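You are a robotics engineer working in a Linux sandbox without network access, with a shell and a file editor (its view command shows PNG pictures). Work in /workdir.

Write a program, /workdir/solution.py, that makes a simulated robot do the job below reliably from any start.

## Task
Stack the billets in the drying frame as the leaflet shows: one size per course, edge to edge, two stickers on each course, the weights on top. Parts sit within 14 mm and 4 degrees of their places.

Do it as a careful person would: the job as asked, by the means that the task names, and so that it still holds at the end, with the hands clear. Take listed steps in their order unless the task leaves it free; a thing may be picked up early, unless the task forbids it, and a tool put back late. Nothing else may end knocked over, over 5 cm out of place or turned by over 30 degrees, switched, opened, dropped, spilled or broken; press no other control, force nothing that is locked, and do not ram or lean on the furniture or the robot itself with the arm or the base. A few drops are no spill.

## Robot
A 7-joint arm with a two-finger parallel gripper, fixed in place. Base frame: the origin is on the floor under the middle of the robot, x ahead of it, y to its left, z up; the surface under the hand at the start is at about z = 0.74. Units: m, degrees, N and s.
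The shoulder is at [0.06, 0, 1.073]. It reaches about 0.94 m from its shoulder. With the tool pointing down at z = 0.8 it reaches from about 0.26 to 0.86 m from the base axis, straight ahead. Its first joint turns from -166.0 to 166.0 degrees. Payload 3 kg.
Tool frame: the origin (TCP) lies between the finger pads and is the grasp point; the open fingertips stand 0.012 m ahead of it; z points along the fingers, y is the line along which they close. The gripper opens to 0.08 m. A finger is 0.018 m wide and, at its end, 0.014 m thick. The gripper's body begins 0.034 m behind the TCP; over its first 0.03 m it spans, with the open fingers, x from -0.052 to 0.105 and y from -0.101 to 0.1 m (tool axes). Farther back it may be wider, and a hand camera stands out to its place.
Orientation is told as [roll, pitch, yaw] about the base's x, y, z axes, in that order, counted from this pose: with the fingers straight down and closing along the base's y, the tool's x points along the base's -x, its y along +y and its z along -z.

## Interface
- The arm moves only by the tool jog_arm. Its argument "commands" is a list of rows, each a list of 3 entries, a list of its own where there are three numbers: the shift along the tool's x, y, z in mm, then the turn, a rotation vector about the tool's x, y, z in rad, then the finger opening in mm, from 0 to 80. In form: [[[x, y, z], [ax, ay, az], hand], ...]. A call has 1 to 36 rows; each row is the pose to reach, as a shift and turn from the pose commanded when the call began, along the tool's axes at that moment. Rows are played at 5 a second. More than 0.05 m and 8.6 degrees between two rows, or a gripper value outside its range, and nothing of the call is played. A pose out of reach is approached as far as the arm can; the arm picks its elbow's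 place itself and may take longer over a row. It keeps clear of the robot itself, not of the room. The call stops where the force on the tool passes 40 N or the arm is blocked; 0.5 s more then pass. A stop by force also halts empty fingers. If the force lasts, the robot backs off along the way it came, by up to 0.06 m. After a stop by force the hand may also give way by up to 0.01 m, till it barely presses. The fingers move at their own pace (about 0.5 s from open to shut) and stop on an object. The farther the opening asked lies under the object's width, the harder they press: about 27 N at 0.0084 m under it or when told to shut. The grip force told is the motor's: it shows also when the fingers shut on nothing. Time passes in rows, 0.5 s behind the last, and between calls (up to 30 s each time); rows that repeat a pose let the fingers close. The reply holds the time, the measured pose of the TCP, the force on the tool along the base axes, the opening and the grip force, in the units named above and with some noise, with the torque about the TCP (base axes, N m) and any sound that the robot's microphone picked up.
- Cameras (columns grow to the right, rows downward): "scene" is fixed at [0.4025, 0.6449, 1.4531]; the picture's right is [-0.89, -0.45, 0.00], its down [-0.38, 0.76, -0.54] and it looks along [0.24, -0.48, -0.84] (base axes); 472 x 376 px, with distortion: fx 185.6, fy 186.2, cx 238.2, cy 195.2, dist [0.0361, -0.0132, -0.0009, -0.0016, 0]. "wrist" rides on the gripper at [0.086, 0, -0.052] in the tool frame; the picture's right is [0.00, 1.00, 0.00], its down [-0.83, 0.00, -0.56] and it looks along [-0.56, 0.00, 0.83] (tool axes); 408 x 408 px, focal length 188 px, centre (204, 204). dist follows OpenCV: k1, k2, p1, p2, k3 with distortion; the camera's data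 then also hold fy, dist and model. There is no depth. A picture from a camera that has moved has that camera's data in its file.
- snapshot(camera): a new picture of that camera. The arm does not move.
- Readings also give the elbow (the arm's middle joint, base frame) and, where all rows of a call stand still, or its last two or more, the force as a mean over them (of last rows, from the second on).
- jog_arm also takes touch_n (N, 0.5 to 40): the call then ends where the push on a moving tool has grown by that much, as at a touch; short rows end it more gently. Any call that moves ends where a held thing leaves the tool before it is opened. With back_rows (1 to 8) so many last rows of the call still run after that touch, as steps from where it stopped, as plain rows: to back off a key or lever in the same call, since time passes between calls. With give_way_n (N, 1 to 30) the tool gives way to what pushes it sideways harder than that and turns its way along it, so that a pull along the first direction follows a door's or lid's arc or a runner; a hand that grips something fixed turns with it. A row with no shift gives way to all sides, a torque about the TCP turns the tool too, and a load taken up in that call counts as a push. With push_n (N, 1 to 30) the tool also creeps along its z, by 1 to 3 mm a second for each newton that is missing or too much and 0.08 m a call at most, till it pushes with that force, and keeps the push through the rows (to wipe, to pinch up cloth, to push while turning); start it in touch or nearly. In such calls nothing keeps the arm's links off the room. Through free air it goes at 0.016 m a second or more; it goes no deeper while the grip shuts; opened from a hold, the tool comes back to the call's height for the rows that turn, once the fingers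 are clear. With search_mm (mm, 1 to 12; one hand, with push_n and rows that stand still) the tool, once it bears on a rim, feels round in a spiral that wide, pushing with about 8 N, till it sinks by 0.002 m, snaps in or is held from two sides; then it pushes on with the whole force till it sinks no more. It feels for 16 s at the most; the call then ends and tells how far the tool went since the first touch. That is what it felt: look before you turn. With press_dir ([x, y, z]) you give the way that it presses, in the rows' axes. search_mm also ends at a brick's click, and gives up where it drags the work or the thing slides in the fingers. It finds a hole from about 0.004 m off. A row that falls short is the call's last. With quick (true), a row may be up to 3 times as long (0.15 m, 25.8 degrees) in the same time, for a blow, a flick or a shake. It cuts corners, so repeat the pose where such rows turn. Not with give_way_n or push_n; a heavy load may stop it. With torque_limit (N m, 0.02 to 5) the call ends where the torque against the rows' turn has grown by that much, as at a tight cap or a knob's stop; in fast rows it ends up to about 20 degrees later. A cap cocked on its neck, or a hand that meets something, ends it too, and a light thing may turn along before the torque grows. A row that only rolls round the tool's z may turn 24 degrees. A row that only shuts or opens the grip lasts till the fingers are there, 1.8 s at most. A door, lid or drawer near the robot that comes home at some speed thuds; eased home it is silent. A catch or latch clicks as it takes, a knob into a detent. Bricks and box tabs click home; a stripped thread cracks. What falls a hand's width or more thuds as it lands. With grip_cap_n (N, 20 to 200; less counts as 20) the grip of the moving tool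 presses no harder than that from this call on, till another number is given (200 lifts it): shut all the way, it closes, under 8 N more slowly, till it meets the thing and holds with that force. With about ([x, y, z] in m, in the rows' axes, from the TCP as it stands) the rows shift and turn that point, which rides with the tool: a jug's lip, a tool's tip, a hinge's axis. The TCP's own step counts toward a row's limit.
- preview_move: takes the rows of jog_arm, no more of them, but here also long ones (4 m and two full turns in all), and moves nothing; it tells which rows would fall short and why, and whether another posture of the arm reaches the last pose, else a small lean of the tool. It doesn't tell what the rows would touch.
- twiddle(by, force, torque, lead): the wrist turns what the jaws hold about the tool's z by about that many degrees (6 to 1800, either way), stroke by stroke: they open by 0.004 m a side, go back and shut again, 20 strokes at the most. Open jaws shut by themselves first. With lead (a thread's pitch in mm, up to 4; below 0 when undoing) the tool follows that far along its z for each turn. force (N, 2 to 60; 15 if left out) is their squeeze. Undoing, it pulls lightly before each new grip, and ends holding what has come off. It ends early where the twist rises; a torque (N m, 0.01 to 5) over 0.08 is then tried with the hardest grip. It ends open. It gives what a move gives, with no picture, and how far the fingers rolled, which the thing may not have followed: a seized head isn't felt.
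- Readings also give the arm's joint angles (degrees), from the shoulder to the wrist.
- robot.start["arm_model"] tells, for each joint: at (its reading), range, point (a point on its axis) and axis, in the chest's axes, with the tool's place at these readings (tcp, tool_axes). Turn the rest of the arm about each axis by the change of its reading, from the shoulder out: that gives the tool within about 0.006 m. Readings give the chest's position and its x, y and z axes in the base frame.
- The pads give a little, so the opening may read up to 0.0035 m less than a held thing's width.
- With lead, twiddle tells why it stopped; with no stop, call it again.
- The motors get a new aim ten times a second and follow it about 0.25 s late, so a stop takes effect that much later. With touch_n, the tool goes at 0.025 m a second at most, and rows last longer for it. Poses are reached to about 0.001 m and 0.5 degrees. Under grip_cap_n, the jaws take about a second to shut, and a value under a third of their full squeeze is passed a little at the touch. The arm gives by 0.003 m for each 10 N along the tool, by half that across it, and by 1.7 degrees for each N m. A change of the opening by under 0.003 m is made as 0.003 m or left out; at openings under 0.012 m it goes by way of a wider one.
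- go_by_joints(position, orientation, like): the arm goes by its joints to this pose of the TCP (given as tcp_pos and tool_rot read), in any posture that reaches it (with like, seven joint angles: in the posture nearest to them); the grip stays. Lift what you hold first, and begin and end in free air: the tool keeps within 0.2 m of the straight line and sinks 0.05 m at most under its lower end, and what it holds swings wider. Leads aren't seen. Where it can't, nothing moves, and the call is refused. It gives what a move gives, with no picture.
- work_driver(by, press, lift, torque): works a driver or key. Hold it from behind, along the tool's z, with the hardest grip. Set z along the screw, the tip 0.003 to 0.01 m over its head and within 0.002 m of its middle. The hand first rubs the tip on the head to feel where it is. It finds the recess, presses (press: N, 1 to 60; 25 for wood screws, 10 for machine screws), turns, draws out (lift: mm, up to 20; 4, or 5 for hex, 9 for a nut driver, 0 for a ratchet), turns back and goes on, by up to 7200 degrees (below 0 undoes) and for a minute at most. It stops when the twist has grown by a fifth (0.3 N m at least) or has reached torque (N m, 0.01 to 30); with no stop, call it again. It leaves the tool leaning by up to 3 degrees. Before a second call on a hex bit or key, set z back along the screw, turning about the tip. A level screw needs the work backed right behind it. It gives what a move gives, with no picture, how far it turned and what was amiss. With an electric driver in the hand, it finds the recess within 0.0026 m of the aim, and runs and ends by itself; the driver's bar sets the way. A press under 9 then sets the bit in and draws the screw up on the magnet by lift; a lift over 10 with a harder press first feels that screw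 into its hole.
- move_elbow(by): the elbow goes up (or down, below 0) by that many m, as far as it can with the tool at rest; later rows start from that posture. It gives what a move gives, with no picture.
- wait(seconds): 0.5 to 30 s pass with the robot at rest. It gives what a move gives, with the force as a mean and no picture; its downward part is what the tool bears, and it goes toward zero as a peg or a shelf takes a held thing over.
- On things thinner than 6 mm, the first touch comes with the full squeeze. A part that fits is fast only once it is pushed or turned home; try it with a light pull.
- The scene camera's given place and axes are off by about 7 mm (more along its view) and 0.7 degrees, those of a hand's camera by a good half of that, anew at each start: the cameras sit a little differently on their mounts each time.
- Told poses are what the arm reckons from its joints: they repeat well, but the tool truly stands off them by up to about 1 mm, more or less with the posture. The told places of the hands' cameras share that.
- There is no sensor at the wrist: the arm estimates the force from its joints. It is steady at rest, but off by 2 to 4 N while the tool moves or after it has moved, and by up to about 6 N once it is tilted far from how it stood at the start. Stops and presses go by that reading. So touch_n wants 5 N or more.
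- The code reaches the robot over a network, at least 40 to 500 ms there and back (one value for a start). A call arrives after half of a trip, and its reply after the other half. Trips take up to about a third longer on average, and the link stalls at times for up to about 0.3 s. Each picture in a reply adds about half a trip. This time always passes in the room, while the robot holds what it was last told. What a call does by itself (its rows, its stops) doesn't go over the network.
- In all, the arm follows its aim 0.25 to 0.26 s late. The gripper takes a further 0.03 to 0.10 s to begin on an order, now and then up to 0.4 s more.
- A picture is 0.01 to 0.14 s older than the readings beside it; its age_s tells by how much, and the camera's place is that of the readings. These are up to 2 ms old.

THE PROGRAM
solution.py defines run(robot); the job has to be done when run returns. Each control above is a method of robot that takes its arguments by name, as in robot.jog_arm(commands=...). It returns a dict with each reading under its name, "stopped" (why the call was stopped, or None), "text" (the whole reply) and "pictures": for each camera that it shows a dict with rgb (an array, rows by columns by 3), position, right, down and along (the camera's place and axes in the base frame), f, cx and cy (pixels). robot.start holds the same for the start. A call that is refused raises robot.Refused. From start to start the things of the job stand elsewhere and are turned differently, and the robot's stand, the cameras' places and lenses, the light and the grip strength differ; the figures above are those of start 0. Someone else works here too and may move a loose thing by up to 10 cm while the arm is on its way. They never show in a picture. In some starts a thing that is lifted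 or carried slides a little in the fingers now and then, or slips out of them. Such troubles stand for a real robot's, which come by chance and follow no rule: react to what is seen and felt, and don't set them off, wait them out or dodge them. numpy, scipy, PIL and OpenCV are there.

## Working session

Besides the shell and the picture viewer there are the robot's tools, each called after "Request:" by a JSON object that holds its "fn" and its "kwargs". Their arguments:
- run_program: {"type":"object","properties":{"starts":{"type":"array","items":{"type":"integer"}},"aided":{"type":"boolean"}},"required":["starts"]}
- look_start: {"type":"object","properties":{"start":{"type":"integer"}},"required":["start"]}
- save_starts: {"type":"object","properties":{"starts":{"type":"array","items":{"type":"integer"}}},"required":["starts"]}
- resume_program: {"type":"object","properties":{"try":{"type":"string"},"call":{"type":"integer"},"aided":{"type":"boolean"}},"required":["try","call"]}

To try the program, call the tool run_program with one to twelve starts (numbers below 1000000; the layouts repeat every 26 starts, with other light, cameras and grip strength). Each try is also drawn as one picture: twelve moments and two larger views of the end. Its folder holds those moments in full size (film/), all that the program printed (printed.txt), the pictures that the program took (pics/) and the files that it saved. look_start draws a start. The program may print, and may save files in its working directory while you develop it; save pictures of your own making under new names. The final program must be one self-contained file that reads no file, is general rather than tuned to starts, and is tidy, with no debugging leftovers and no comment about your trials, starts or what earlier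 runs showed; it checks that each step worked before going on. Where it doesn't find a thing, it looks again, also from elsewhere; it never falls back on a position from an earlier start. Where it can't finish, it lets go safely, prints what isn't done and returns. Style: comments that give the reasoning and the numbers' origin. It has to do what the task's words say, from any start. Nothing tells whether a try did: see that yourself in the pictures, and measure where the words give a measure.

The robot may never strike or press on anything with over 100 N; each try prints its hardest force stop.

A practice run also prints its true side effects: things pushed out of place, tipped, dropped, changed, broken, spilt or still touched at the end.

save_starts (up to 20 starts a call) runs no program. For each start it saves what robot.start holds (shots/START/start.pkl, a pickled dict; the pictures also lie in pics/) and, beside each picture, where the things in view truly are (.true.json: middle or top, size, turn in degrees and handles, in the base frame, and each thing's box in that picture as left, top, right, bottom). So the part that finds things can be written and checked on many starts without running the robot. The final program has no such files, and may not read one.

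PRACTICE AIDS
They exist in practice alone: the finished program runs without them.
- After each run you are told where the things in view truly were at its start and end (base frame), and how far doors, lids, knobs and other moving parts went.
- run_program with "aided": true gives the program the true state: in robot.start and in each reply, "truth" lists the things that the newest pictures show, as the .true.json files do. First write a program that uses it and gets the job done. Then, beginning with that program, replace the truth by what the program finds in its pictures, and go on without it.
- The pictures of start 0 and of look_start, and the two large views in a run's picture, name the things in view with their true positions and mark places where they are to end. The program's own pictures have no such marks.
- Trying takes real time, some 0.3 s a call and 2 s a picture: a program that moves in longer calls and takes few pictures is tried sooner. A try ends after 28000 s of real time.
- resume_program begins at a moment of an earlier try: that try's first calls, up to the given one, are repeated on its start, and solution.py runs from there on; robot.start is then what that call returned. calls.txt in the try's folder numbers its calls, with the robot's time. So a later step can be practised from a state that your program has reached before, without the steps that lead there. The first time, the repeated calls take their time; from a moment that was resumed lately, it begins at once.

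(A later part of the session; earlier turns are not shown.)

View /workdir/v/mw0.png

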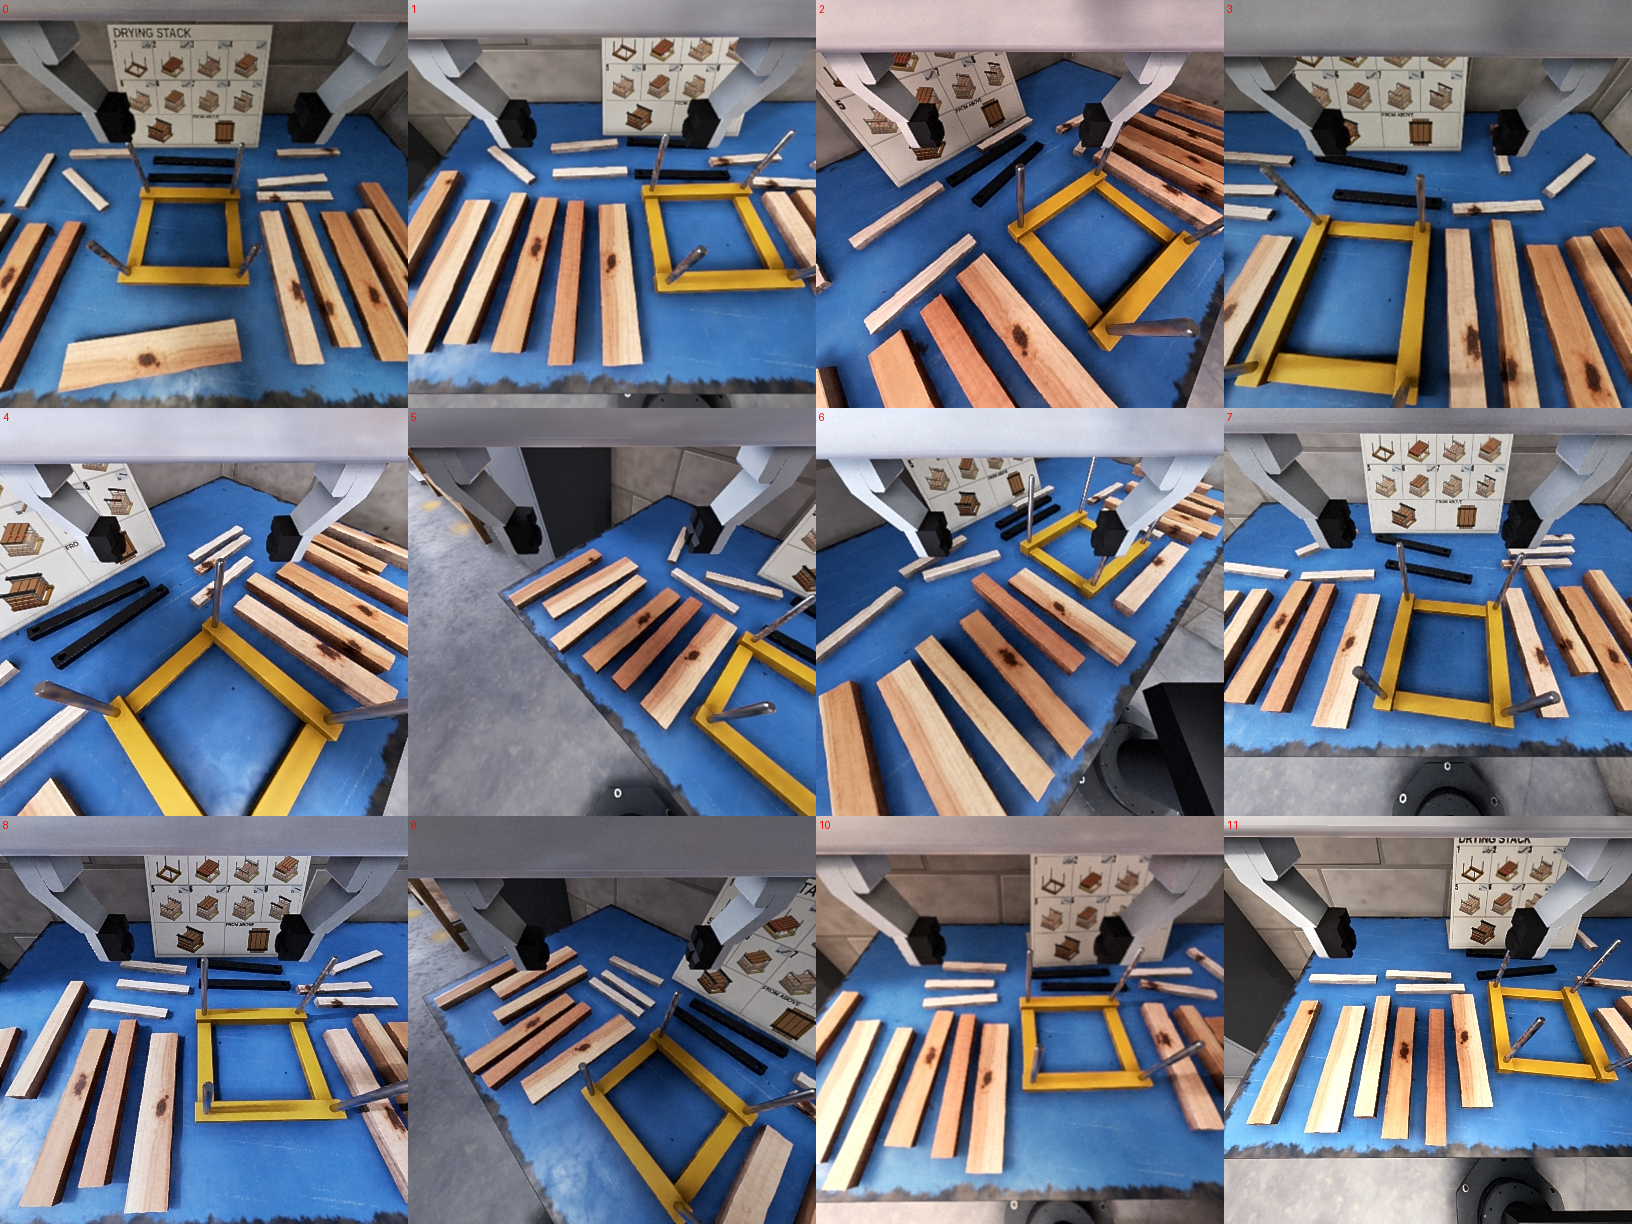

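View /workdir/v/ms0.png

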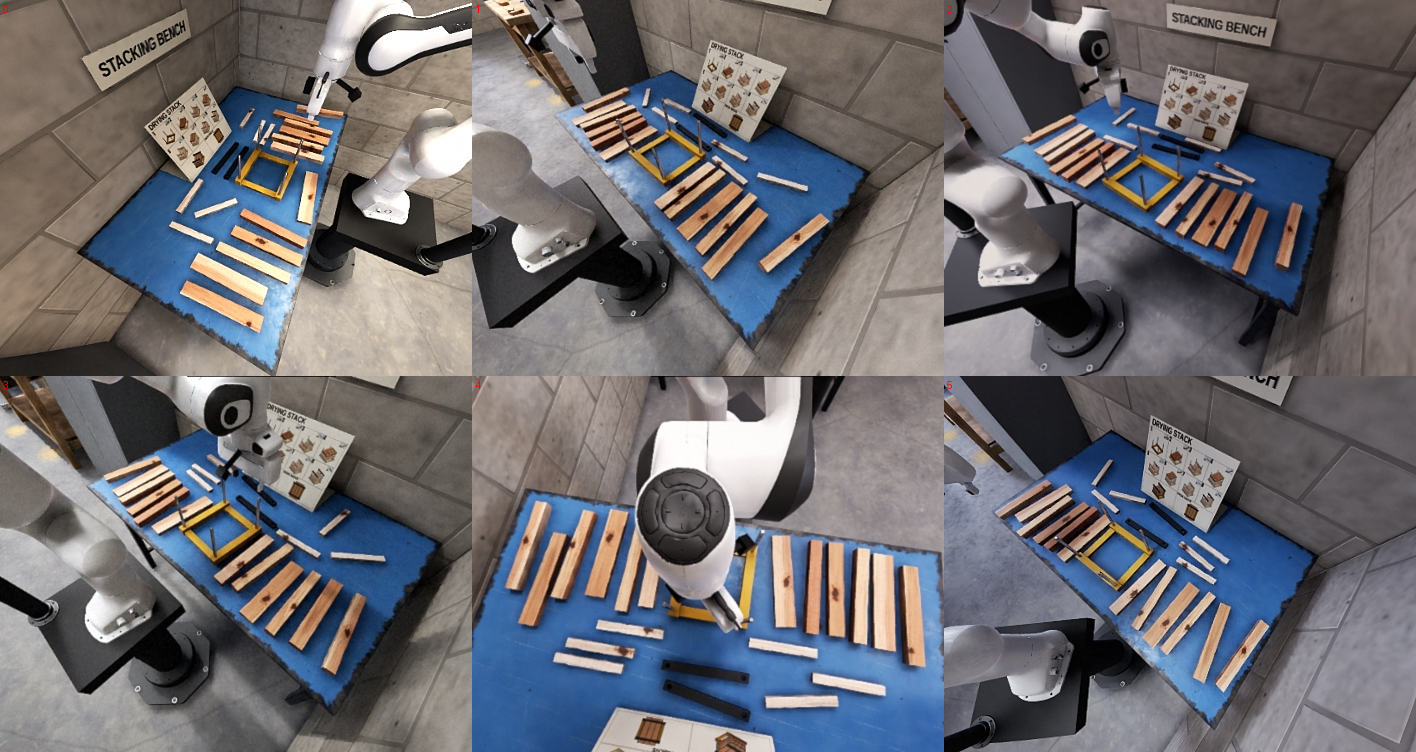

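View /workdir/v/mw12.png

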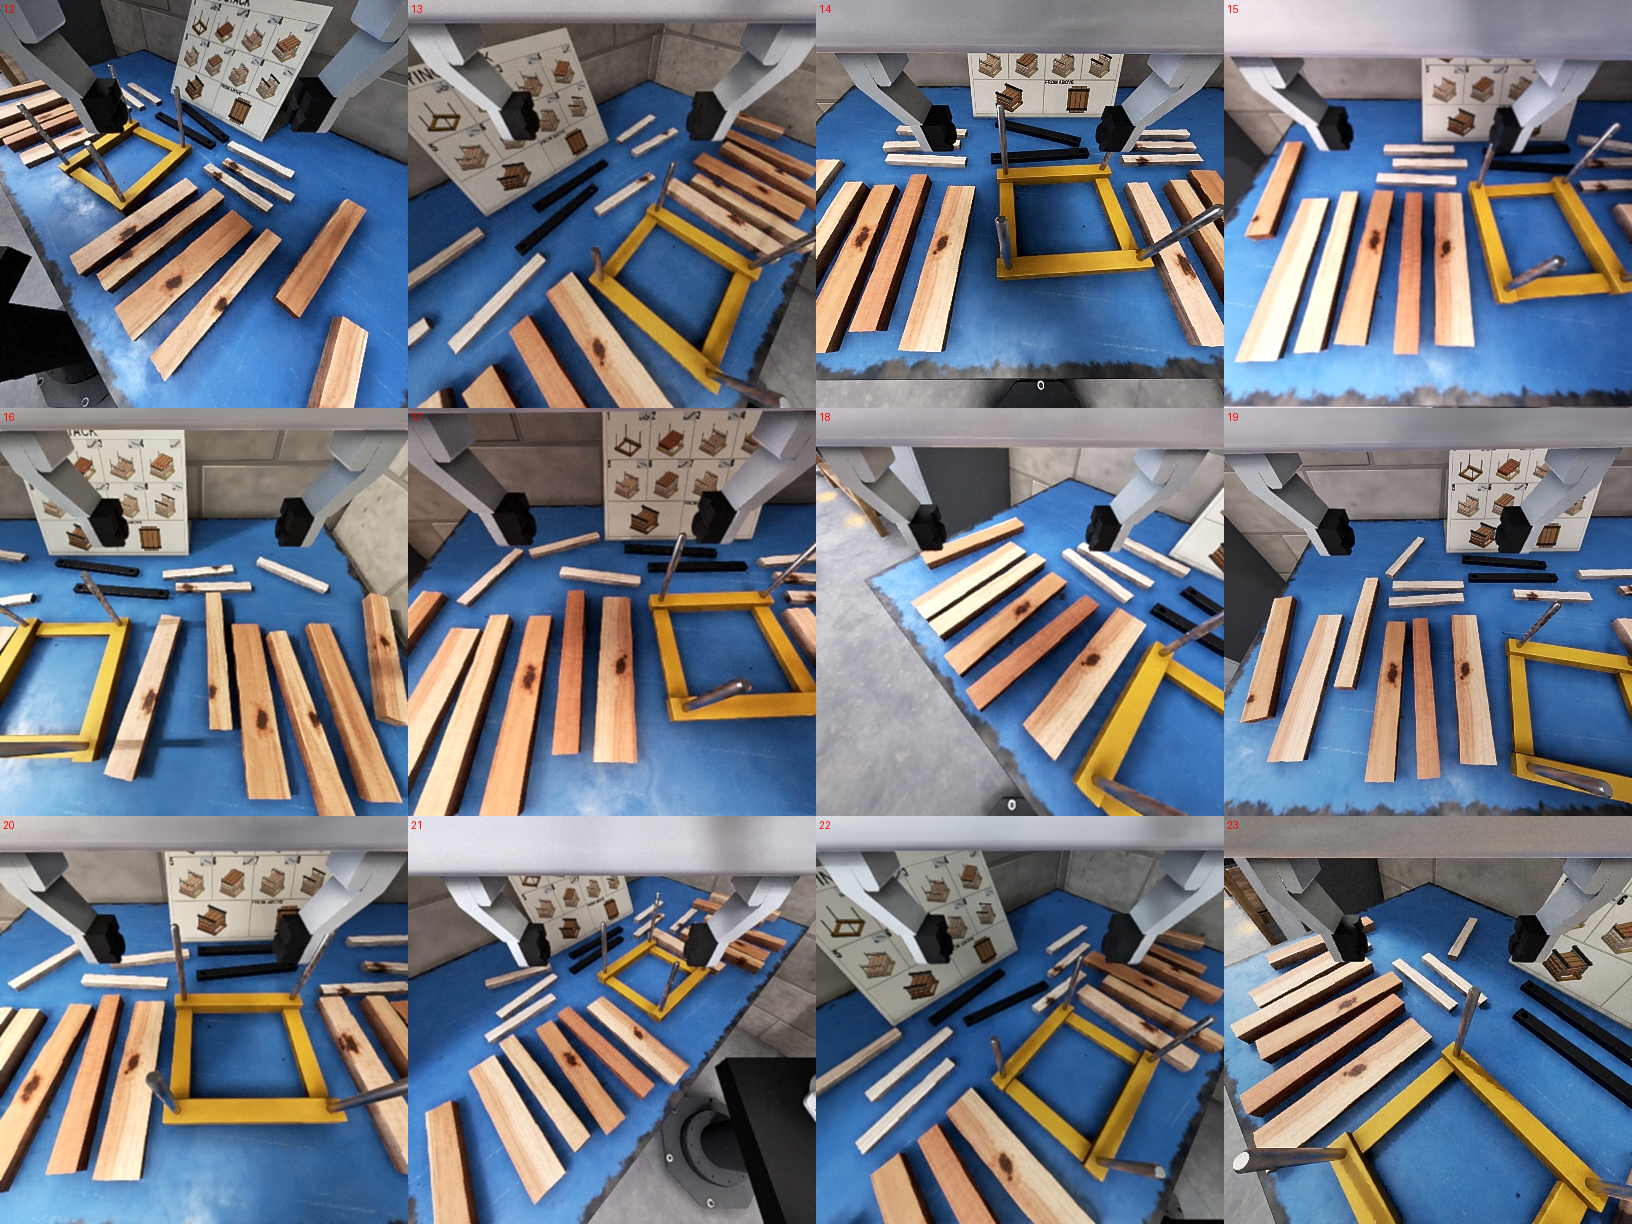

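```bash
cd /workdir; python3 -c "
from PIL import Image, ImageDraw
W=Image.new('RGB',(472*4,376*5))
for k,i in enumerate(range(6,26)):
    a=Image.open(f'shots/{i}/pics/000_scene.png').convert('RGB'); ImageDraw.Draw(a).text((3,3),str(i),fill='red'); W.paste(a,(472*(k%4),376*(k//4)))
W.save(f'v/ms.png')
import pickle, numpy as np
for i in range(26):
    d=pickle.load(open(f'shots/{i}/start.pkl','rb'))
    s=d['pictures']['scene'];w=d['pictures']['wrist']
    print(i,d['tool_rot'],d['joint angles'],s['position'],s['f'],s['rgb'].shape,w['f'],w['rgb'].shape,w.get('dist'), d['finger_gap'])
"
```

```text
0 [0.0, -0.1, -0.1] [1.7, -34.7, 1.2, 147.9, 0.7, 66.7, 2.5] [0.4025 0.6449 1.4531] 185.6 (376, 472, 3) 188.4 (408, 408, 3) None 0.0801
1 [0.0, 0.0, 0.1] [35.5, -21.8, 0.5, 143.3, 0.2, 58.5, 35.9] [ 0.2231 -0.4969  1.2951] 169.9 (376, 472, 3) 188.4 (408, 408, 3) None 0.08
2 [0.0, 0.0, 0.0] [49.8, -1.4, 0.5, 128.2, 0.0, 53.2, 50.3] [ 0.4014 -0.4946  1.455 ] 241.3 (376, 472, 3) 188.4 (408, 408, 3) None 0.0799
3 [0.0, 0.1, -0.1] [6.4, -14.3, -19.3, 139.2, -5.8, 54.6, -8.8] [ 0.0532 -0.497   1.4541] 230.7 (376, 472, 3) 188.4 (408, 408, 3) None 0.0799
4 [0.0, 0.0, 0.0] [53.0, -0.3, 0.2, 128.4, 0.0, 51.9, 53.2] [0.3989 0.4984 1.4541] 233.1 (376, 472, 3) 188.4 (408, 408, 3) None 0.08
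5 [0.0, 0.2, 0.0] [8.7, -21.6, 1.0, 139.6, 0.4, 62.1, 9.4] [ 0.0529 -0.5003  1.4544] 169.9 (376, 472, 3) 188.4 (408, 408, 3) None 0.0799
6 [0.0, 0.0, 0.0] [75.5, -10.1, 0.7, 138.4, 0.1, 51.7, 76.1] [0.3986 0.6486 1.2941] 169.9 (376, 472, 3) 188.4 (408, 408, 3) None 0.08
7 [0.0, 0.1, 0.0] [13.4, -35.1, 0.3, 152.9, 0.2, 62.3, 13.5] [ 0.4029 -0.497   1.4549] 201.4 (376, 472, 3) 188.4 (408, 408, 3) None 0.0799
8 [0.0, 0.0, 0.0] [10.5, -30.5, 0.5, 150.4, 0.3, 60.0, 10.8] [ 0.399  -0.6459  1.4541] 191.5 (376, 472, 3) 188.4 (408, 408, 3) None 0.0801
9 [0.0, 0.0, 0.0] [-11.6, -20.0, -6.9, 135.4, -2.6, 64.5, -16.9] [ 0.3986 -0.6463  1.4539] 200.1 (376, 472, 3) 188.4 (408, 408, 3) None 0.08
10 [0.1, 0.1, 0.1] [23.4, -32.9, 1.9, 148.2, 1.3, 64.8, 24.4] [ 0.2209 -0.4965  1.4537] 169.9 (376, 472, 3) 188.4 (408, 408, 3) None 0.08
11 [0.0, 0.0, -0.1] [51.1, -18.4, 0.3, 135.8, 0.1, 62.6, 51.4] [ 0.2232 -0.4981  1.2937] 169.9 (376, 472, 3) 188.4 (408, 408, 3) None 0.08
12 [0.0, 0.0, 0.0] [-83.8, -2.8, -1.6, 123.6, -0.1, 59.1, -85.3] [0.4002 0.4938 1.2956] 202.3 (376, 472, 3) 188.4 (408, 408, 3) None 0.08
13 [0.1, 0.0, 0.0] [55.7, -5.0, 0.2, 120.9, 0.0, 64.1, 55.9] [0.3975 0.648  1.4534] 190.8 (376, 472, 3) 188.4 (408, 408, 3) None 0.08
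14 [0.1, 0.0, 0.0] [10.4, -16.7, 0.0, 145.8, 0.1, 50.8, 10.4] [ 0.0536 -0.4966  1.4545] 232.5 (376, 472, 3) 188.4 (408, 408, 3) None 0.08
15 [0.0, 0.0, 0.1] [35.2, -17.4, 0.3, 142.0, 0.1, 55.4, 35.4] [ 0.2208 -0.4958  1.454 ] 182.7 (376, 472, 3) 188.4 (408, 408, 3) None 0.0799
16 [0.0, 0.0, 0.0] [-4.7, -21.3, -19.6, 140.2, -8.1, 60.2, -19.0] [0.0538 0.6464 1.4557] 193.3 (376, 472, 3) 188.4 (408, 408, 3) None 0.08
17 [0.0, 0.0, 0.0] [38.2, -7.4, 0.0, 133.3, 0.0, 54.2, 38.2] [ 0.0549 -0.4978  1.4549] 196.4 (376, 472, 3) 188.4 (408, 408, 3) None 0.08
18 [0.0, 0.0, 0.0] [3.0, -12.1, 0.5, 142.0, 0.1, 50.1, 3.4] [ 0.2194 -0.6467  1.4535] 185.1 (376, 472, 3) 188.4 (408, 408, 3) None 0.0799
19 [0.0, 0.0, 0.0] [30.4, -20.3, 1.5, 138.4, 0.6, 61.9, 31.5] [ 0.403  -0.6463  1.4544] 169.9 (376, 472, 3) 188.4 (408, 408, 3) None 0.0799
20 [0.0, 0.0, 0.0] [14.5, -25.9, 0.8, 155.8, 0.5, 50.1, 14.9] [ 0.4    -0.497   1.2934] 169.9 (376, 472, 3) 188.4 (408, 408, 3) None 0.0802
21 [0.1, 0.0, 0.1] [63.8, -13.9, 22.3, 129.9, 5.9, 63.1, 82.9] [ 0.4018 -0.4933  1.4567] 185.0 (376, 472, 3) 188.4 (408, 408, 3) None 0.08
22 [0.0, 0.0, 0.0] [55.4, -4.8, 1.2, 123.5, 0.1, 61.2, 56.6] [0.3993 0.6471 1.4544] 198.4 (376, 472, 3) 188.4 (408, 408, 3) None 0.0802
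23 [0.0, 0.0, 0.0] [22.2, -19.6, -55.8, 142.1, -20.8, 51.2, -18.6] [ 0.3972 -0.6472  1.2938] 175.5 (376, 472, 3) 188.4 (408, 408, 3) None 0.0801
24 [0.0, 0.0, 0.0] [41.0, -13.3, 1.0, 144.4, 0.3, 48.8, 41.8] [ 0.2206 -0.4959  1.454 ] 190.7 (376, 472, 3) 188.4 (408, 408, 3) None 0.0799
25 [0.1, 0.1, -0.1] [66.1, -8.3, 22.9, 133.6, 4.1, 54.0, 86.4] [0.2209 0.6481 1.4531] 184.0 (376, 472, 3) 188.4 (408, 408, 3) None 0.0801
```

View /workdir/v/ms.png

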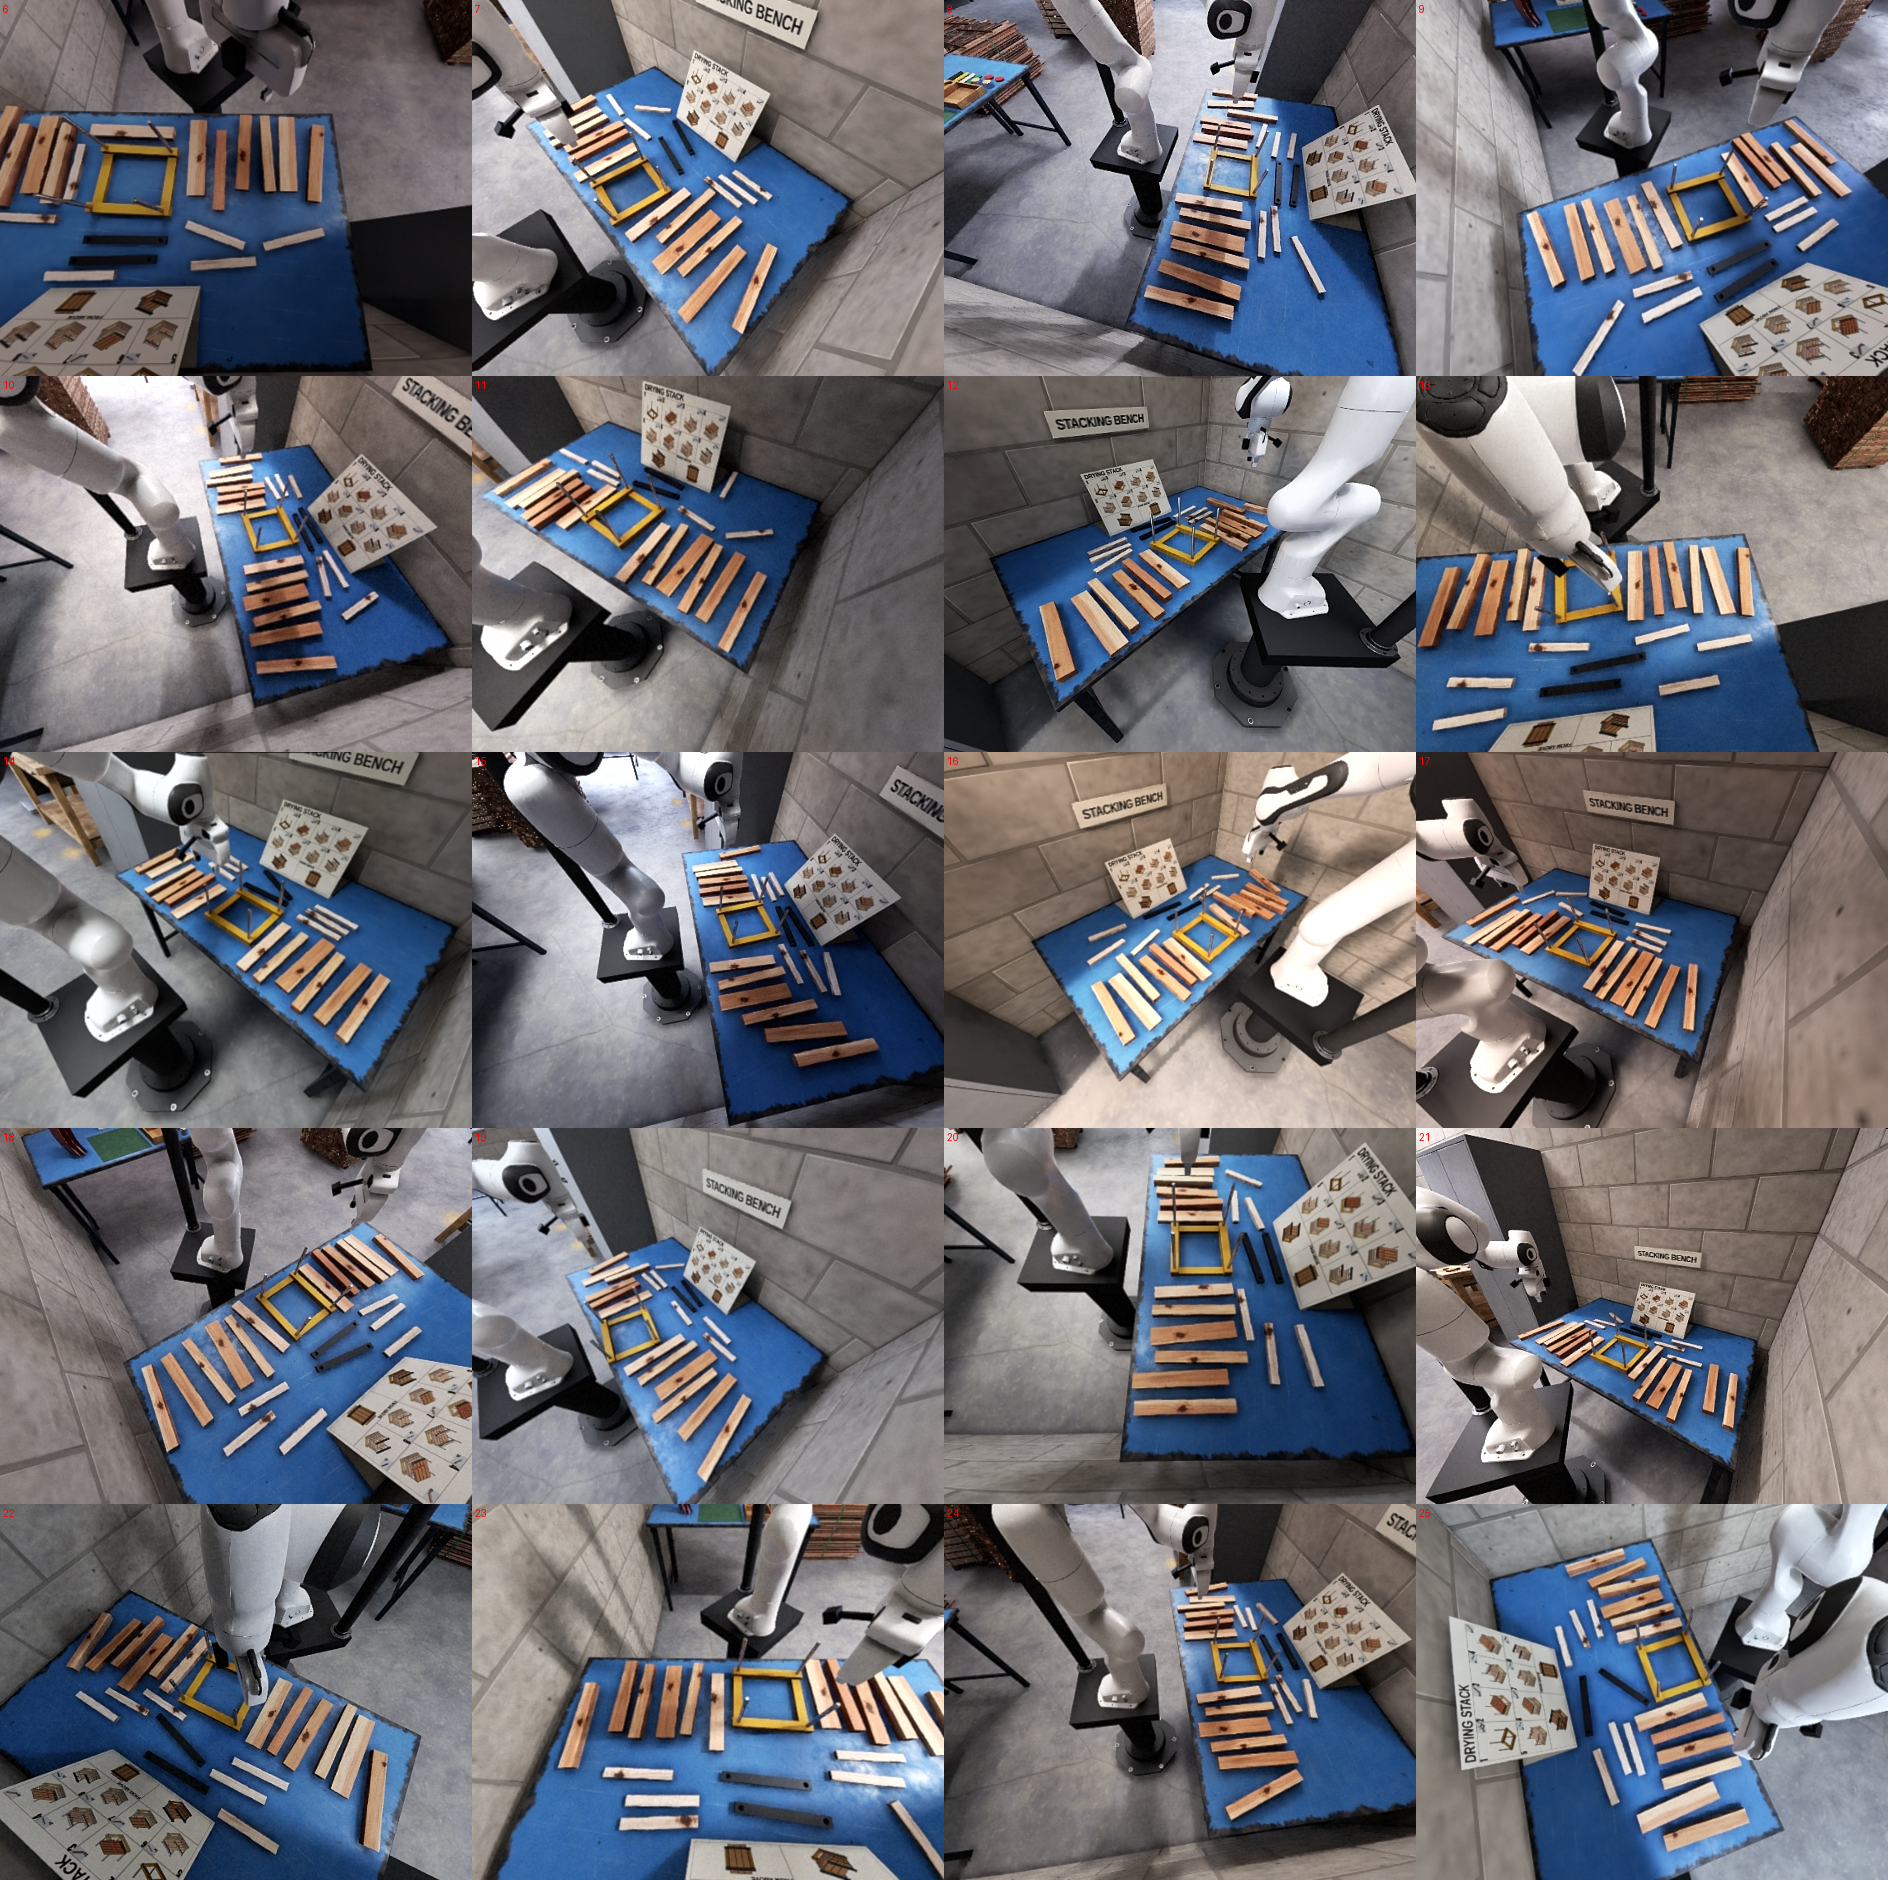

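```bash
cd /workdir; mkdir -p dev; cat > dev/base.py <<'EOF'
import numpy as np, cv2
from scipy.spatial.transform import Rotation as Rot
R0 = np.diag([-1.0, 1.0, -1.0])
def rot_of(rpy): return Rot.from_euler('xyz', rpy, degrees=True).as_matrix() @ R0
def rpy_of(R): return Rot.from_matrix(R @ R0).as_euler('xyz', degrees=True)
class Arm:
    def __init__(s, robot):
        s.r = robot; s.last = robot.start
        s.p = np.array(s.last['tcp_pos']); s.R = rot_of(s.last['tool_rot']); s.gap = 80
    def go(s, p, R=None, gap=None, step=0.045, **kw):
        R = s.R if R is None else R; gap = s.gap if gap is None else gap
        p = np.array(p, float)
        d = s.R.T @ (p - s.p); rv = Rot.from_matrix(s.R.T @ R).as_rotvec()
        n = max(1, int(np.ceil(max(np.linalg.norm(d) / step, np.degrees(np.linalg.norm(rv)) / 8))))
        rows = [[(d * 1000 * k / n).tolist(), (rv * k / n).tolist(), gap] for k in range(1, n + 1)]
        s.last = s.r.jog_arm(commands=rows, **kw); s.gap = gap
        if s.last['stopped']:
            s.p = np.array(s.last['tcp_pos']); s.R = rot_of(s.last['tool_rot'])
        else:
            s.p, s.R = p, R
        return s.last
EOF
python3 - <<'EOF'
import pickle, numpy as np
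d=pickle.load(open('/workdir/shots/0/start.pkl','rb'))
w=d['pictures']['wrist']; s=d['pictures']['scene']
def ray(c,u,v):
    r=c['right']*(u-c['cx'])/c['f']+c['down']*(v-c['cy'])/c['f']+c['along']; return r/np.linalg.norm(r)
def tri(a,b):
    A=np.zeros((3,3));B=np.zeros(3)
    for c,(u,v) in ((w,a),(s,b)):
        r=ray(c,u,v);M=np.eye(3)-np.outer(r,r);A+=M;B+=M@c['position']
    return np.linalg.solve(A,B).round(3)
W=lambda x,y:(408-x/3,408-y/3); S=lambda x,y:(x/3,y/3)
print(tri(W(323,75),S(433,378)),tri(W(817,75),S(610,233)),tri(W(775,441),S(695,390)),tri(W(380,441),S(574,545)))
EOF
```

```text
[0.989 0.268 1.003] [ 0.993 -0.156  0.999] [ 0.851 -0.165  0.728] [0.838 0.272 0.741]
```

```bash
cd /workdir; cat dev/base.py > solution.py; cat >> solution.py <<'EOF'
def run(robot):
    a = Arm(robot)
    R = rot_of([0, -26, 0]); n = np.array([-0.87, 0, 0.5]); up = np.array([0.5, 0, 0.87])
    c = np.array([0.915, 0.055, 0.87])
    def cam_at(pc, R):
        r = a.go(np.array(pc) - R @ np.array([0.086, 0, -0.052]), R)
        print(r['text']); print(list(r['pictures']), list(r))
        if 'wrist' not in r['pictures']:
            r = robot.snapshot(camera='wrist')
    cam_at(c + n * 0.25 + up * 0.05, R)
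    for du in (0.12, 0.04, -0.03):
        for dy in (0.15, 0.05, -0.05, -0.15):
            cam_at(c + n * 0.135 + up * du + [0, dy, 0], R)
    cam_at(c + n * 0.25 + up * 0.05, R)
    R = rot_of([0, 20, 0])
    cam_at([0.66, 0.06, 1.0], R)
    cam_at([0.50, 0.06, 1.1], R)
    cam_at([0.35, 0.06, 1.05], rot_of([0, 0, 0]))
EOF
```

```text
(no output)
```

Request:
{"fn": "run_program", "kwargs": {"starts": [0], "aided": true}}

```text
start 0: the program ran to its end; ended at 42 s after 34 calls; force stops 0; side effects: none; picture: runs/003_start0/film.png
truly, at the start (base frame, m): drying frame middle [0.529, 0.06, 0.83], turned -91.0 degrees; short square billet middle [0.404, 0.327, 0.755], turned -94.0 degrees; short square billet middle [0.424, 0.486, 0.755], turned -88.0 degrees; short square billet middle [0.457, -0.205, 0.755], turned -87.0 degrees; short square billet middle [0.439, -0.355, 0.755], turned -90.0 degrees; short square billet middle [0.412, -0.542, 0.755], turned -81.0 degrees; short sticker middle [0.656, 0.343, 0.748], turned 139.0 degrees; short sticker middle [0.63, -0.21, 0.748], turned 1.0 degrees; short narrow billet middle [0.402, 0.405, 0.752], turned -90.0 degrees; short narrow billet middle [0.462, 0.652, 0.752], turned -86.0 degrees; short narrow billet middle [0.436, -0.139, 0.752], turned -88.0 degrees; short narrow billet middle [0.527, -0.416, 0.752], turned -91.0 degrees; short sticker middle [0.691, 0.486, 0.748], turned 93.0 degrees; short sticker middle [0.8, -0.298, 0.748], turned -177.0 degrees; short wide billet middle [0.31, 0.105, 0.749], turned 7.0 degrees; short wide billet middle [0.479, 0.57, 0.749], turned -89.0 degrees
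truly, at the end (base frame, m): drying frame middle [0.529, 0.06, 0.83], turned -91.0 degrees; short square billet middle [0.404, 0.327, 0.755], turned -94.0 degrees; short square billet middle [0.424, 0.486, 0.755], turned -88.0 degrees; short square billet middle [0.457, -0.205, 0.755], turned -87.0 degrees; short square billet middle [0.439, -0.355, 0.755], turned -90.0 degrees; short square billet middle [0.412, -0.542, 0.755], turned -81.0 degrees; short sticker middle [0.656, 0.343, 0.748], turned 139.0 degrees; short sticker middle [0.63, -0.21, 0.748], turned 1.0 degrees; short narrow billet middle [0.402, 0.405, 0.752], turned -90.0 degrees; short narrow billet middle [0.462, 0.652, 0.752], turned -86.0 degrees; short narrow billet middle [0.436, -0.139, 0.752], turned -88.0 degrees; short narrow billet middle [0.527, -0.416, 0.752], turned -91.0 degrees; short sticker middle [0.691, 0.486, 0.748], turned 93.0 degrees; short sticker middle [0.8, -0.298, 0.748], turned -177.0 degrees; short wide billet middle [0.31, 0.105, 0.749], turned 7.0 degrees; short wide billet middle [0.479, 0.57, 0.749], turned -89.0 degrees
3]
finger_gap: 0.0801
gripper_force: 0.0
joint angles: [0.5, 22.9, 0.9, 102.7, -2.0, 28.6, 2.7]
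elbow: [0.259, 0.003, 1.3319]
joints allow a turn about the tool's z of: [150.0, -240.0]
chest position: [-0.0001, 0.0002, 1.073]
chest axes: [[1.0, 0.0001, 0.0], [-0.0001, 1.0, -0.0001], [0.0, 0.0001, 1.0]]
[] ['stopped', 'text', 'clock', 'tcp_pos', 'tool_rot', 'wrist_force', 'moment', 'finger_gap', 'gripper_force', 'joint angles', 'elbow', "joints allow a turn about the tool's z of", 'chest position', 'chest axes', 'truth', 'pictures']
clock: 36.7
tcp_pos: [0.6892, 0.0234, 0.9208]
tool_rot: [-0.3, 20.0, -0.1]
wrist_force: [1.8, 1.8, -0.4]
moment: [-0.25, 0.2, 0.16]
finger_gap: 0.0801
gripper_force: 0.0
joint angles: [0.7, 35.3, 1.6, 87.4, -0.4, 77.3, 2.4]
elbow: [0.3099, 0.005, 1.2829]
joints allow a turn about the tool's z of: [130.0, -230.0]
chest position: [-0.0, 0.0001, 1.073]
chest axes: [[1.0, 0.0, 0.0], [0.0, 1.0, 0.0], [0.0, 0.0, 1.0]]
[] ['stopped', 'text', 'clock', 'tcp_pos', 'tool_rot', 'wrist_force', 'moment', 'finger_gap', 'gripper_force', 'joint angles', 'elbow', "joints allow a turn about the tool's z of", 'chest position', 'chest axes', 'truth', 'pictures']
clock: 39.0
tcp_pos: [0.5286, 0.023, 1.0209]
tool_rot: [0.0, 19.8, 0.0]
wrist_force: [2.4, 1.3, 0.2]
moment: [-0.08, 0.36, 0.04]
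finger_gap: 0.0801
gripper_force: 0.1
joint angles: [0.5, 1.4, 2.0, 121.8, 0.8, 76.6, 2.2]
elbow: [0.15, 0.0041, 1.3871]
joints allow a turn about the tool's z of: [110.0, -210.0]
chest position: [-0.0001, 0.0001, 1.073]
chest axes: [[1.0, 0.0, 0.0001], [0.0, 1.0, 0.0], [-0.0001, 0.0, 1.0]]
[] ['stopped', 'text', 'clock', 'tcp_pos', 'tool_rot', 'wrist_force', 'moment', 'finger_gap', 'gripper_force', 'joint angles', 'elbow', "joints allow a turn about the tool's z of", 'chest position', 'chest axes', 'truth', 'pictures']
clock: 41.0
tcp_pos: [0.4017, 0.0229, 0.9968]
tool_rot: [-0.1, -0.1, 0.0]
wrist_force: [1.3, -0.5, -1.5]
moment: [0.13, 0.09, -0.06]
finger_gap: 0.0801
gripper_force: 0.1
joint angles: [1.3, -31.3, 2.7, 161.0, 1.7, 50.2, 2.6]
elbow: [-0.0341, 0.0019, 1.3859]
joints allow a turn about the tool's z of: [160.0, -260.0]
chest position: [-0.0001, 0.0001, 1.073]
chest axes: [[1.0, 0.0, 0.0], [0.0, 1.0, 0.0], [0.0, 0.0, 1.0]]
[] ['stopped', 'text', 'clock', 'tcp_pos', 'tool_rot', 'wrist_force', 'moment', 'finger_gap', 'gripper_force', 'joint angles', 'elbow', "joints allow a turn about the tool's z of", 'chest position', 'chest axes', 'truth', 'pictures']
```

```bash
cd /workdir; ls runs/003_start0 runs/003_start0/pics; grep -v -E "^(chest|\[\]|moment|finger_gap|gripper_f|elbow)" runs/003_start0/printed.txt | cut -c1-250 | head -70; cat runs/003_start0/calls.txt | head -20
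```

```text
runs/003_start0:
calls.txt
film
film.png
pics
printed.txt
solution.py

runs/003_start0/pics:
000_scene.json
000_scene.png
000_wrist.json
000_wrist.png
002_wrist.json
002_wrist.png
005_wrist.json
005_wrist.png
007_wrist.json
007_wrist.png
009_wrist.json
009_wrist.png
012_wrist.json
012_wrist.png
014_wrist.json
014_wrist.png
017_wrist.json
017_wrist.png
019_wrist.json
019_wrist.png
021_wrist.json
021_wrist.png
024_wrist.json
024_wrist.png
027_wrist.json
027_wrist.png
029_wrist.json
029_wrist.png
031_wrist.json
031_wrist.png
034_wrist.json
034_wrist.png
036_wrist.json
036_wrist.png
039_wrist.json
039_wrist.png
041_wrist.json
041_wrist.png
clock: 2.7
tcp_pos: [0.8224, 0.0547, 1.0296]
tool_rot: [-0.1, -25.6, 0.1]
wrist_force: [-0.1, -2.7, 0.4]
joint angles: [2.8, 29.1, 1.8, 92.5, -5.0, 33.0, 7.6]
joints allow a turn about the tool's z of: [140.0, -240.0]
clock: 5.3
tcp_pos: [0.9232, 0.1683, 1.031]
tool_rot: [-0.1, -25.9, 0.1]
wrist_force: [-0.8, 0.1, 1.0]
joint angles: [11.8, 65.7, 0.5, 28.9, -6.5, 60.2, 13.8]
out of reach, approached as far as the arm can: row 4 (row 4: the arm is stretched; short by 0.01 m and 0.0 degrees)
joints allow a turn about the tool's z of: [110.0, -220.0]
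clock: 7.3
tcp_pos: [0.9231, 0.068, 1.0322]
tool_rot: [0.0, -25.9, 0.1]
wrist_force: [1.0, -0.3, 0.6]
joint angles: [5.8, 53.8, -2.0, 50.2, -0.7, 50.1, 5.3]
joints allow a turn about the tool's z of: [120.0, -220.0]
clock: 9.2
tcp_pos: [0.9237, -0.0315, 1.0316]
tool_rot: [0.1, -25.9, 0.1]
wrist_force: [-0.8, -0.1, 0.6]
joint angles: [-2.1, 53.2, -0.3, 51.3, 1.8, 49.6, -3.2]
joints allow a turn about the tool's z of: [130.0, -220.0]
clock: 11.0
tcp_pos: [0.9237, -0.1314, 1.0323]
tool_rot: [0.1, -25.9, 0.2]
wrist_force: [0.7, -0.2, 0.8]
joint angles: [-9.8, 58.4, 1.1, 41.9, 4.1, 54.2, -11.3]
joints allow a turn about the tool's z of: [140.0, -210.0]
clock: 14.5
tcp_pos: [0.8834, 0.1673, 0.9621]
tool_rot: [0.0, -25.9, 0.1]
wrist_force: [0.1, -1.0, 0.2]
joint angles: [15.0, 49.5, -4.3, 68.1, -3.8, 37.2, 15.4]
joints allow a turn about the tool's z of: [120.0, -240.0]
clock: 17.2
tcp_pos: [0.8836, 0.0691, 0.9623]
tool_rot: [-0.1, -25.9, 0.1]
wrist_force: [0.7, -1.6, -0.5]
joint angles: [6.6, 45.9, -2.3, 74.6, -1.4, 33.8, 6.3]
joints allow a turn about the tool's z of: [130.0, -240.0]
clock: 19.3
tcp_pos: [0.8831, -0.0313, 0.9616]
tool_rot: [0.0, -25.9, 0.0]
wrist_force: [0.6, -1.4, -0.2]
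joint angles: [-2.5, 45.3, 0.3, 75.7, 1.5, 33.1, -3.4]
joints allow a turn about the tool's z of: [140.0, -230.0]
clock: 22.0
tcp_pos: [0.884, -0.1316, 0.9617]
tool_rot: [-0.1, -25.9, 0.1]
wrist_force: [0.3, -0.8, -0.1]
joint angles: [-11.3, 47.9, 2.5, 71.0, 4.2, 35.7, -12.9]
joints allow a turn about the tool's z of: [150.0, -220.0]
clock: 25.4
tcp_pos: [0.8488, 0.1669, 0.9018]
tool_rot: [0.0, -25.9, 0.1]
wrist_force: [-0.8, -0.7, -1.3]
joint angles: [17.0, 47.3, -6.0, 81.7, -3.7, 26.0, 16.8]
joints allow a turn about the tool's z of: [130.0, -250.0]
clock: 27.3
tcp_pos: [0.8482, 0.0674, 0.9014]
tool_rot: [0.1, -25.9, 0.2]
wrist_force: [-1.0, -0.1, -1.3]
joint angles: [7.1, 44.2, -2.5, 87.3, -1.5, 22.7, 6.7]
joints allow a turn about the tool's z of: [140.0, -250.0]
clock: 29.1
tcp_pos: [0.8486, -0.0317, 0.9008]
tool_rot: [0.1, -25.9, 0.2]
1 2.7 s jog_arm
2 3.1 s snapshot
3 5.3 s jog_arm
4 5.6 s snapshot
5 7.3 s jog_arm
6 7.6 s snapshot
7 9.2 s jog_arm
8 9.5 s snapshot
9 11.0 s jog_arm
10 11.4 s snapshot
11 14.5 s jog_arm
12 14.8 s snapshot
13 17.2 s jog_arm
14 17.5 s snapshot
15 19.3 s jog_arm
16 19.6 s snapshot
17 22.0 s jog_arm
18 22.3 s snapshot
19 25.4 s jog_arm
20 25.7 s snapshot
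```

```bash
cd /workdir; python3 -c "
from PIL import Image
import glob
f=sorted(glob.glob('runs/003_start0/pics/*wrist.png'))[1:]
def sheet(fs,name,n,s=1):
    W=Image.new('RGB',(int(408*s)*n,int(408*s)*((len(fs)+n-1)//n)))
    for k,x in enumerate(fs):
        W.paste(Image.open(x).rotate(180).resize((int(408*s),)*2,Image.LANCZOS),(int(408*s)*(k%n),int(408*s)*(k//n)))
    W.save(name)
sheet(f[1:13],'v/a.png',4)
sheet([f[0]]+f[14:],'v/b.png',2,2)
"; tail -45 runs/003_start0/printed.txt | grep -E "tcp_pos|reach|short"; grep -E "tcp_pos|reach|short" runs/003_start0/printed.txt | tail -12
```

```text
[] ['stopped', 'text', 'clock', 'tcp_pos', 'tool_rot', 'wrist_force', 'moment', 'finger_gap', 'gripper_force', 'joint angles', 'elbow', "joints allow a turn about the tool's z of", 'chest position', 'chest axes', 'truth', 'pictures']
tcp_pos: [0.6892, 0.0234, 0.9208]
[] ['stopped', 'text', 'clock', 'tcp_pos', 'tool_rot', 'wrist_force', 'moment', 'finger_gap', 'gripper_force', 'joint angles', 'elbow', "joints allow a turn about the tool's z of", 'chest position', 'chest axes', 'truth', 'pictures']
tcp_pos: [0.5286, 0.023, 1.0209]
[] ['stopped', 'text', 'clock', 'tcp_pos', 'tool_rot', 'wrist_force', 'moment', 'finger_gap', 'gripper_force', 'joint angles', 'elbow', "joints allow a turn about the tool's z of", 'chest position', 'chest axes', 'truth', 'pictures']
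tcp_pos: [0.4017, 0.0229, 0.9968]
[] ['stopped', 'text', 'clock', 'tcp_pos', 'tool_rot', 'wrist_force', 'moment', 'finger_gap', 'gripper_force', 'joint angles', 'elbow', "joints allow a turn about the tool's z of", 'chest position', 'chest axes', 'truth', 'pictures']
tcp_pos: [0.8486, -0.0317, 0.9008]
[] ['stopped', 'text', 'clock', 'tcp_pos', 'tool_rot', 'wrist_force', 'moment', 'finger_gap', 'gripper_force', 'joint angles', 'elbow', "joints allow a turn about the tool's z of", 'chest position', 'chest axes', 'truth', 'pictures']
tcp_pos: [0.8488, -0.1319, 0.9017]
[] ['stopped', 'text', 'clock', 'tcp_pos', 'tool_rot', 'wrist_force', 'moment', 'finger_gap', 'gripper_force', 'joint angles', 'elbow', "joints allow a turn about the tool's z of", 'chest position', 'chest axes', 'truth', 'pictures']
tcp_pos: [0.7885, 0.0171, 1.0283]
[] ['stopped', 'text', 'clock', 'tcp_pos', 'tool_rot', 'wrist_force', 'moment', 'finger_gap', 'gripper_force', 'joint angles', 'elbow', "joints allow a turn about the tool's z of", 'chest position', 'chest axes', 'truth', 'pictures']
tcp_pos: [0.6892, 0.0234, 0.9208]
[] ['stopped', 'text', 'clock', 'tcp_pos', 'tool_rot', 'wrist_force', 'moment', 'finger_gap', 'gripper_force', 'joint angles', 'elbow', "joints allow a turn about the tool's z of", 'chest position', 'chest axes', 'truth', 'pictures']
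tcp_pos: [0.5286, 0.023, 1.0209]
[] ['stopped', 'text', 'clock', 'tcp_pos', 'tool_rot', 'wrist_force', 'moment', 'finger_gap', 'gripper_force', 'joint angles', 'elbow', "joints allow a turn about the tool's z of", 'chest position', 'chest axes', 'truth', 'pictures']
tcp_pos: [0.4017, 0.0229, 0.9968]
[] ['stopped', 'text', 'clock', 'tcp_pos', 'tool_rot', 'wrist_force', 'moment', 'finger_gap', 'gripper_force', 'joint angles', 'elbow', "joints allow a turn about the tool's z of", 'chest position', 'chest axes', 'truth', 'pictures']
```

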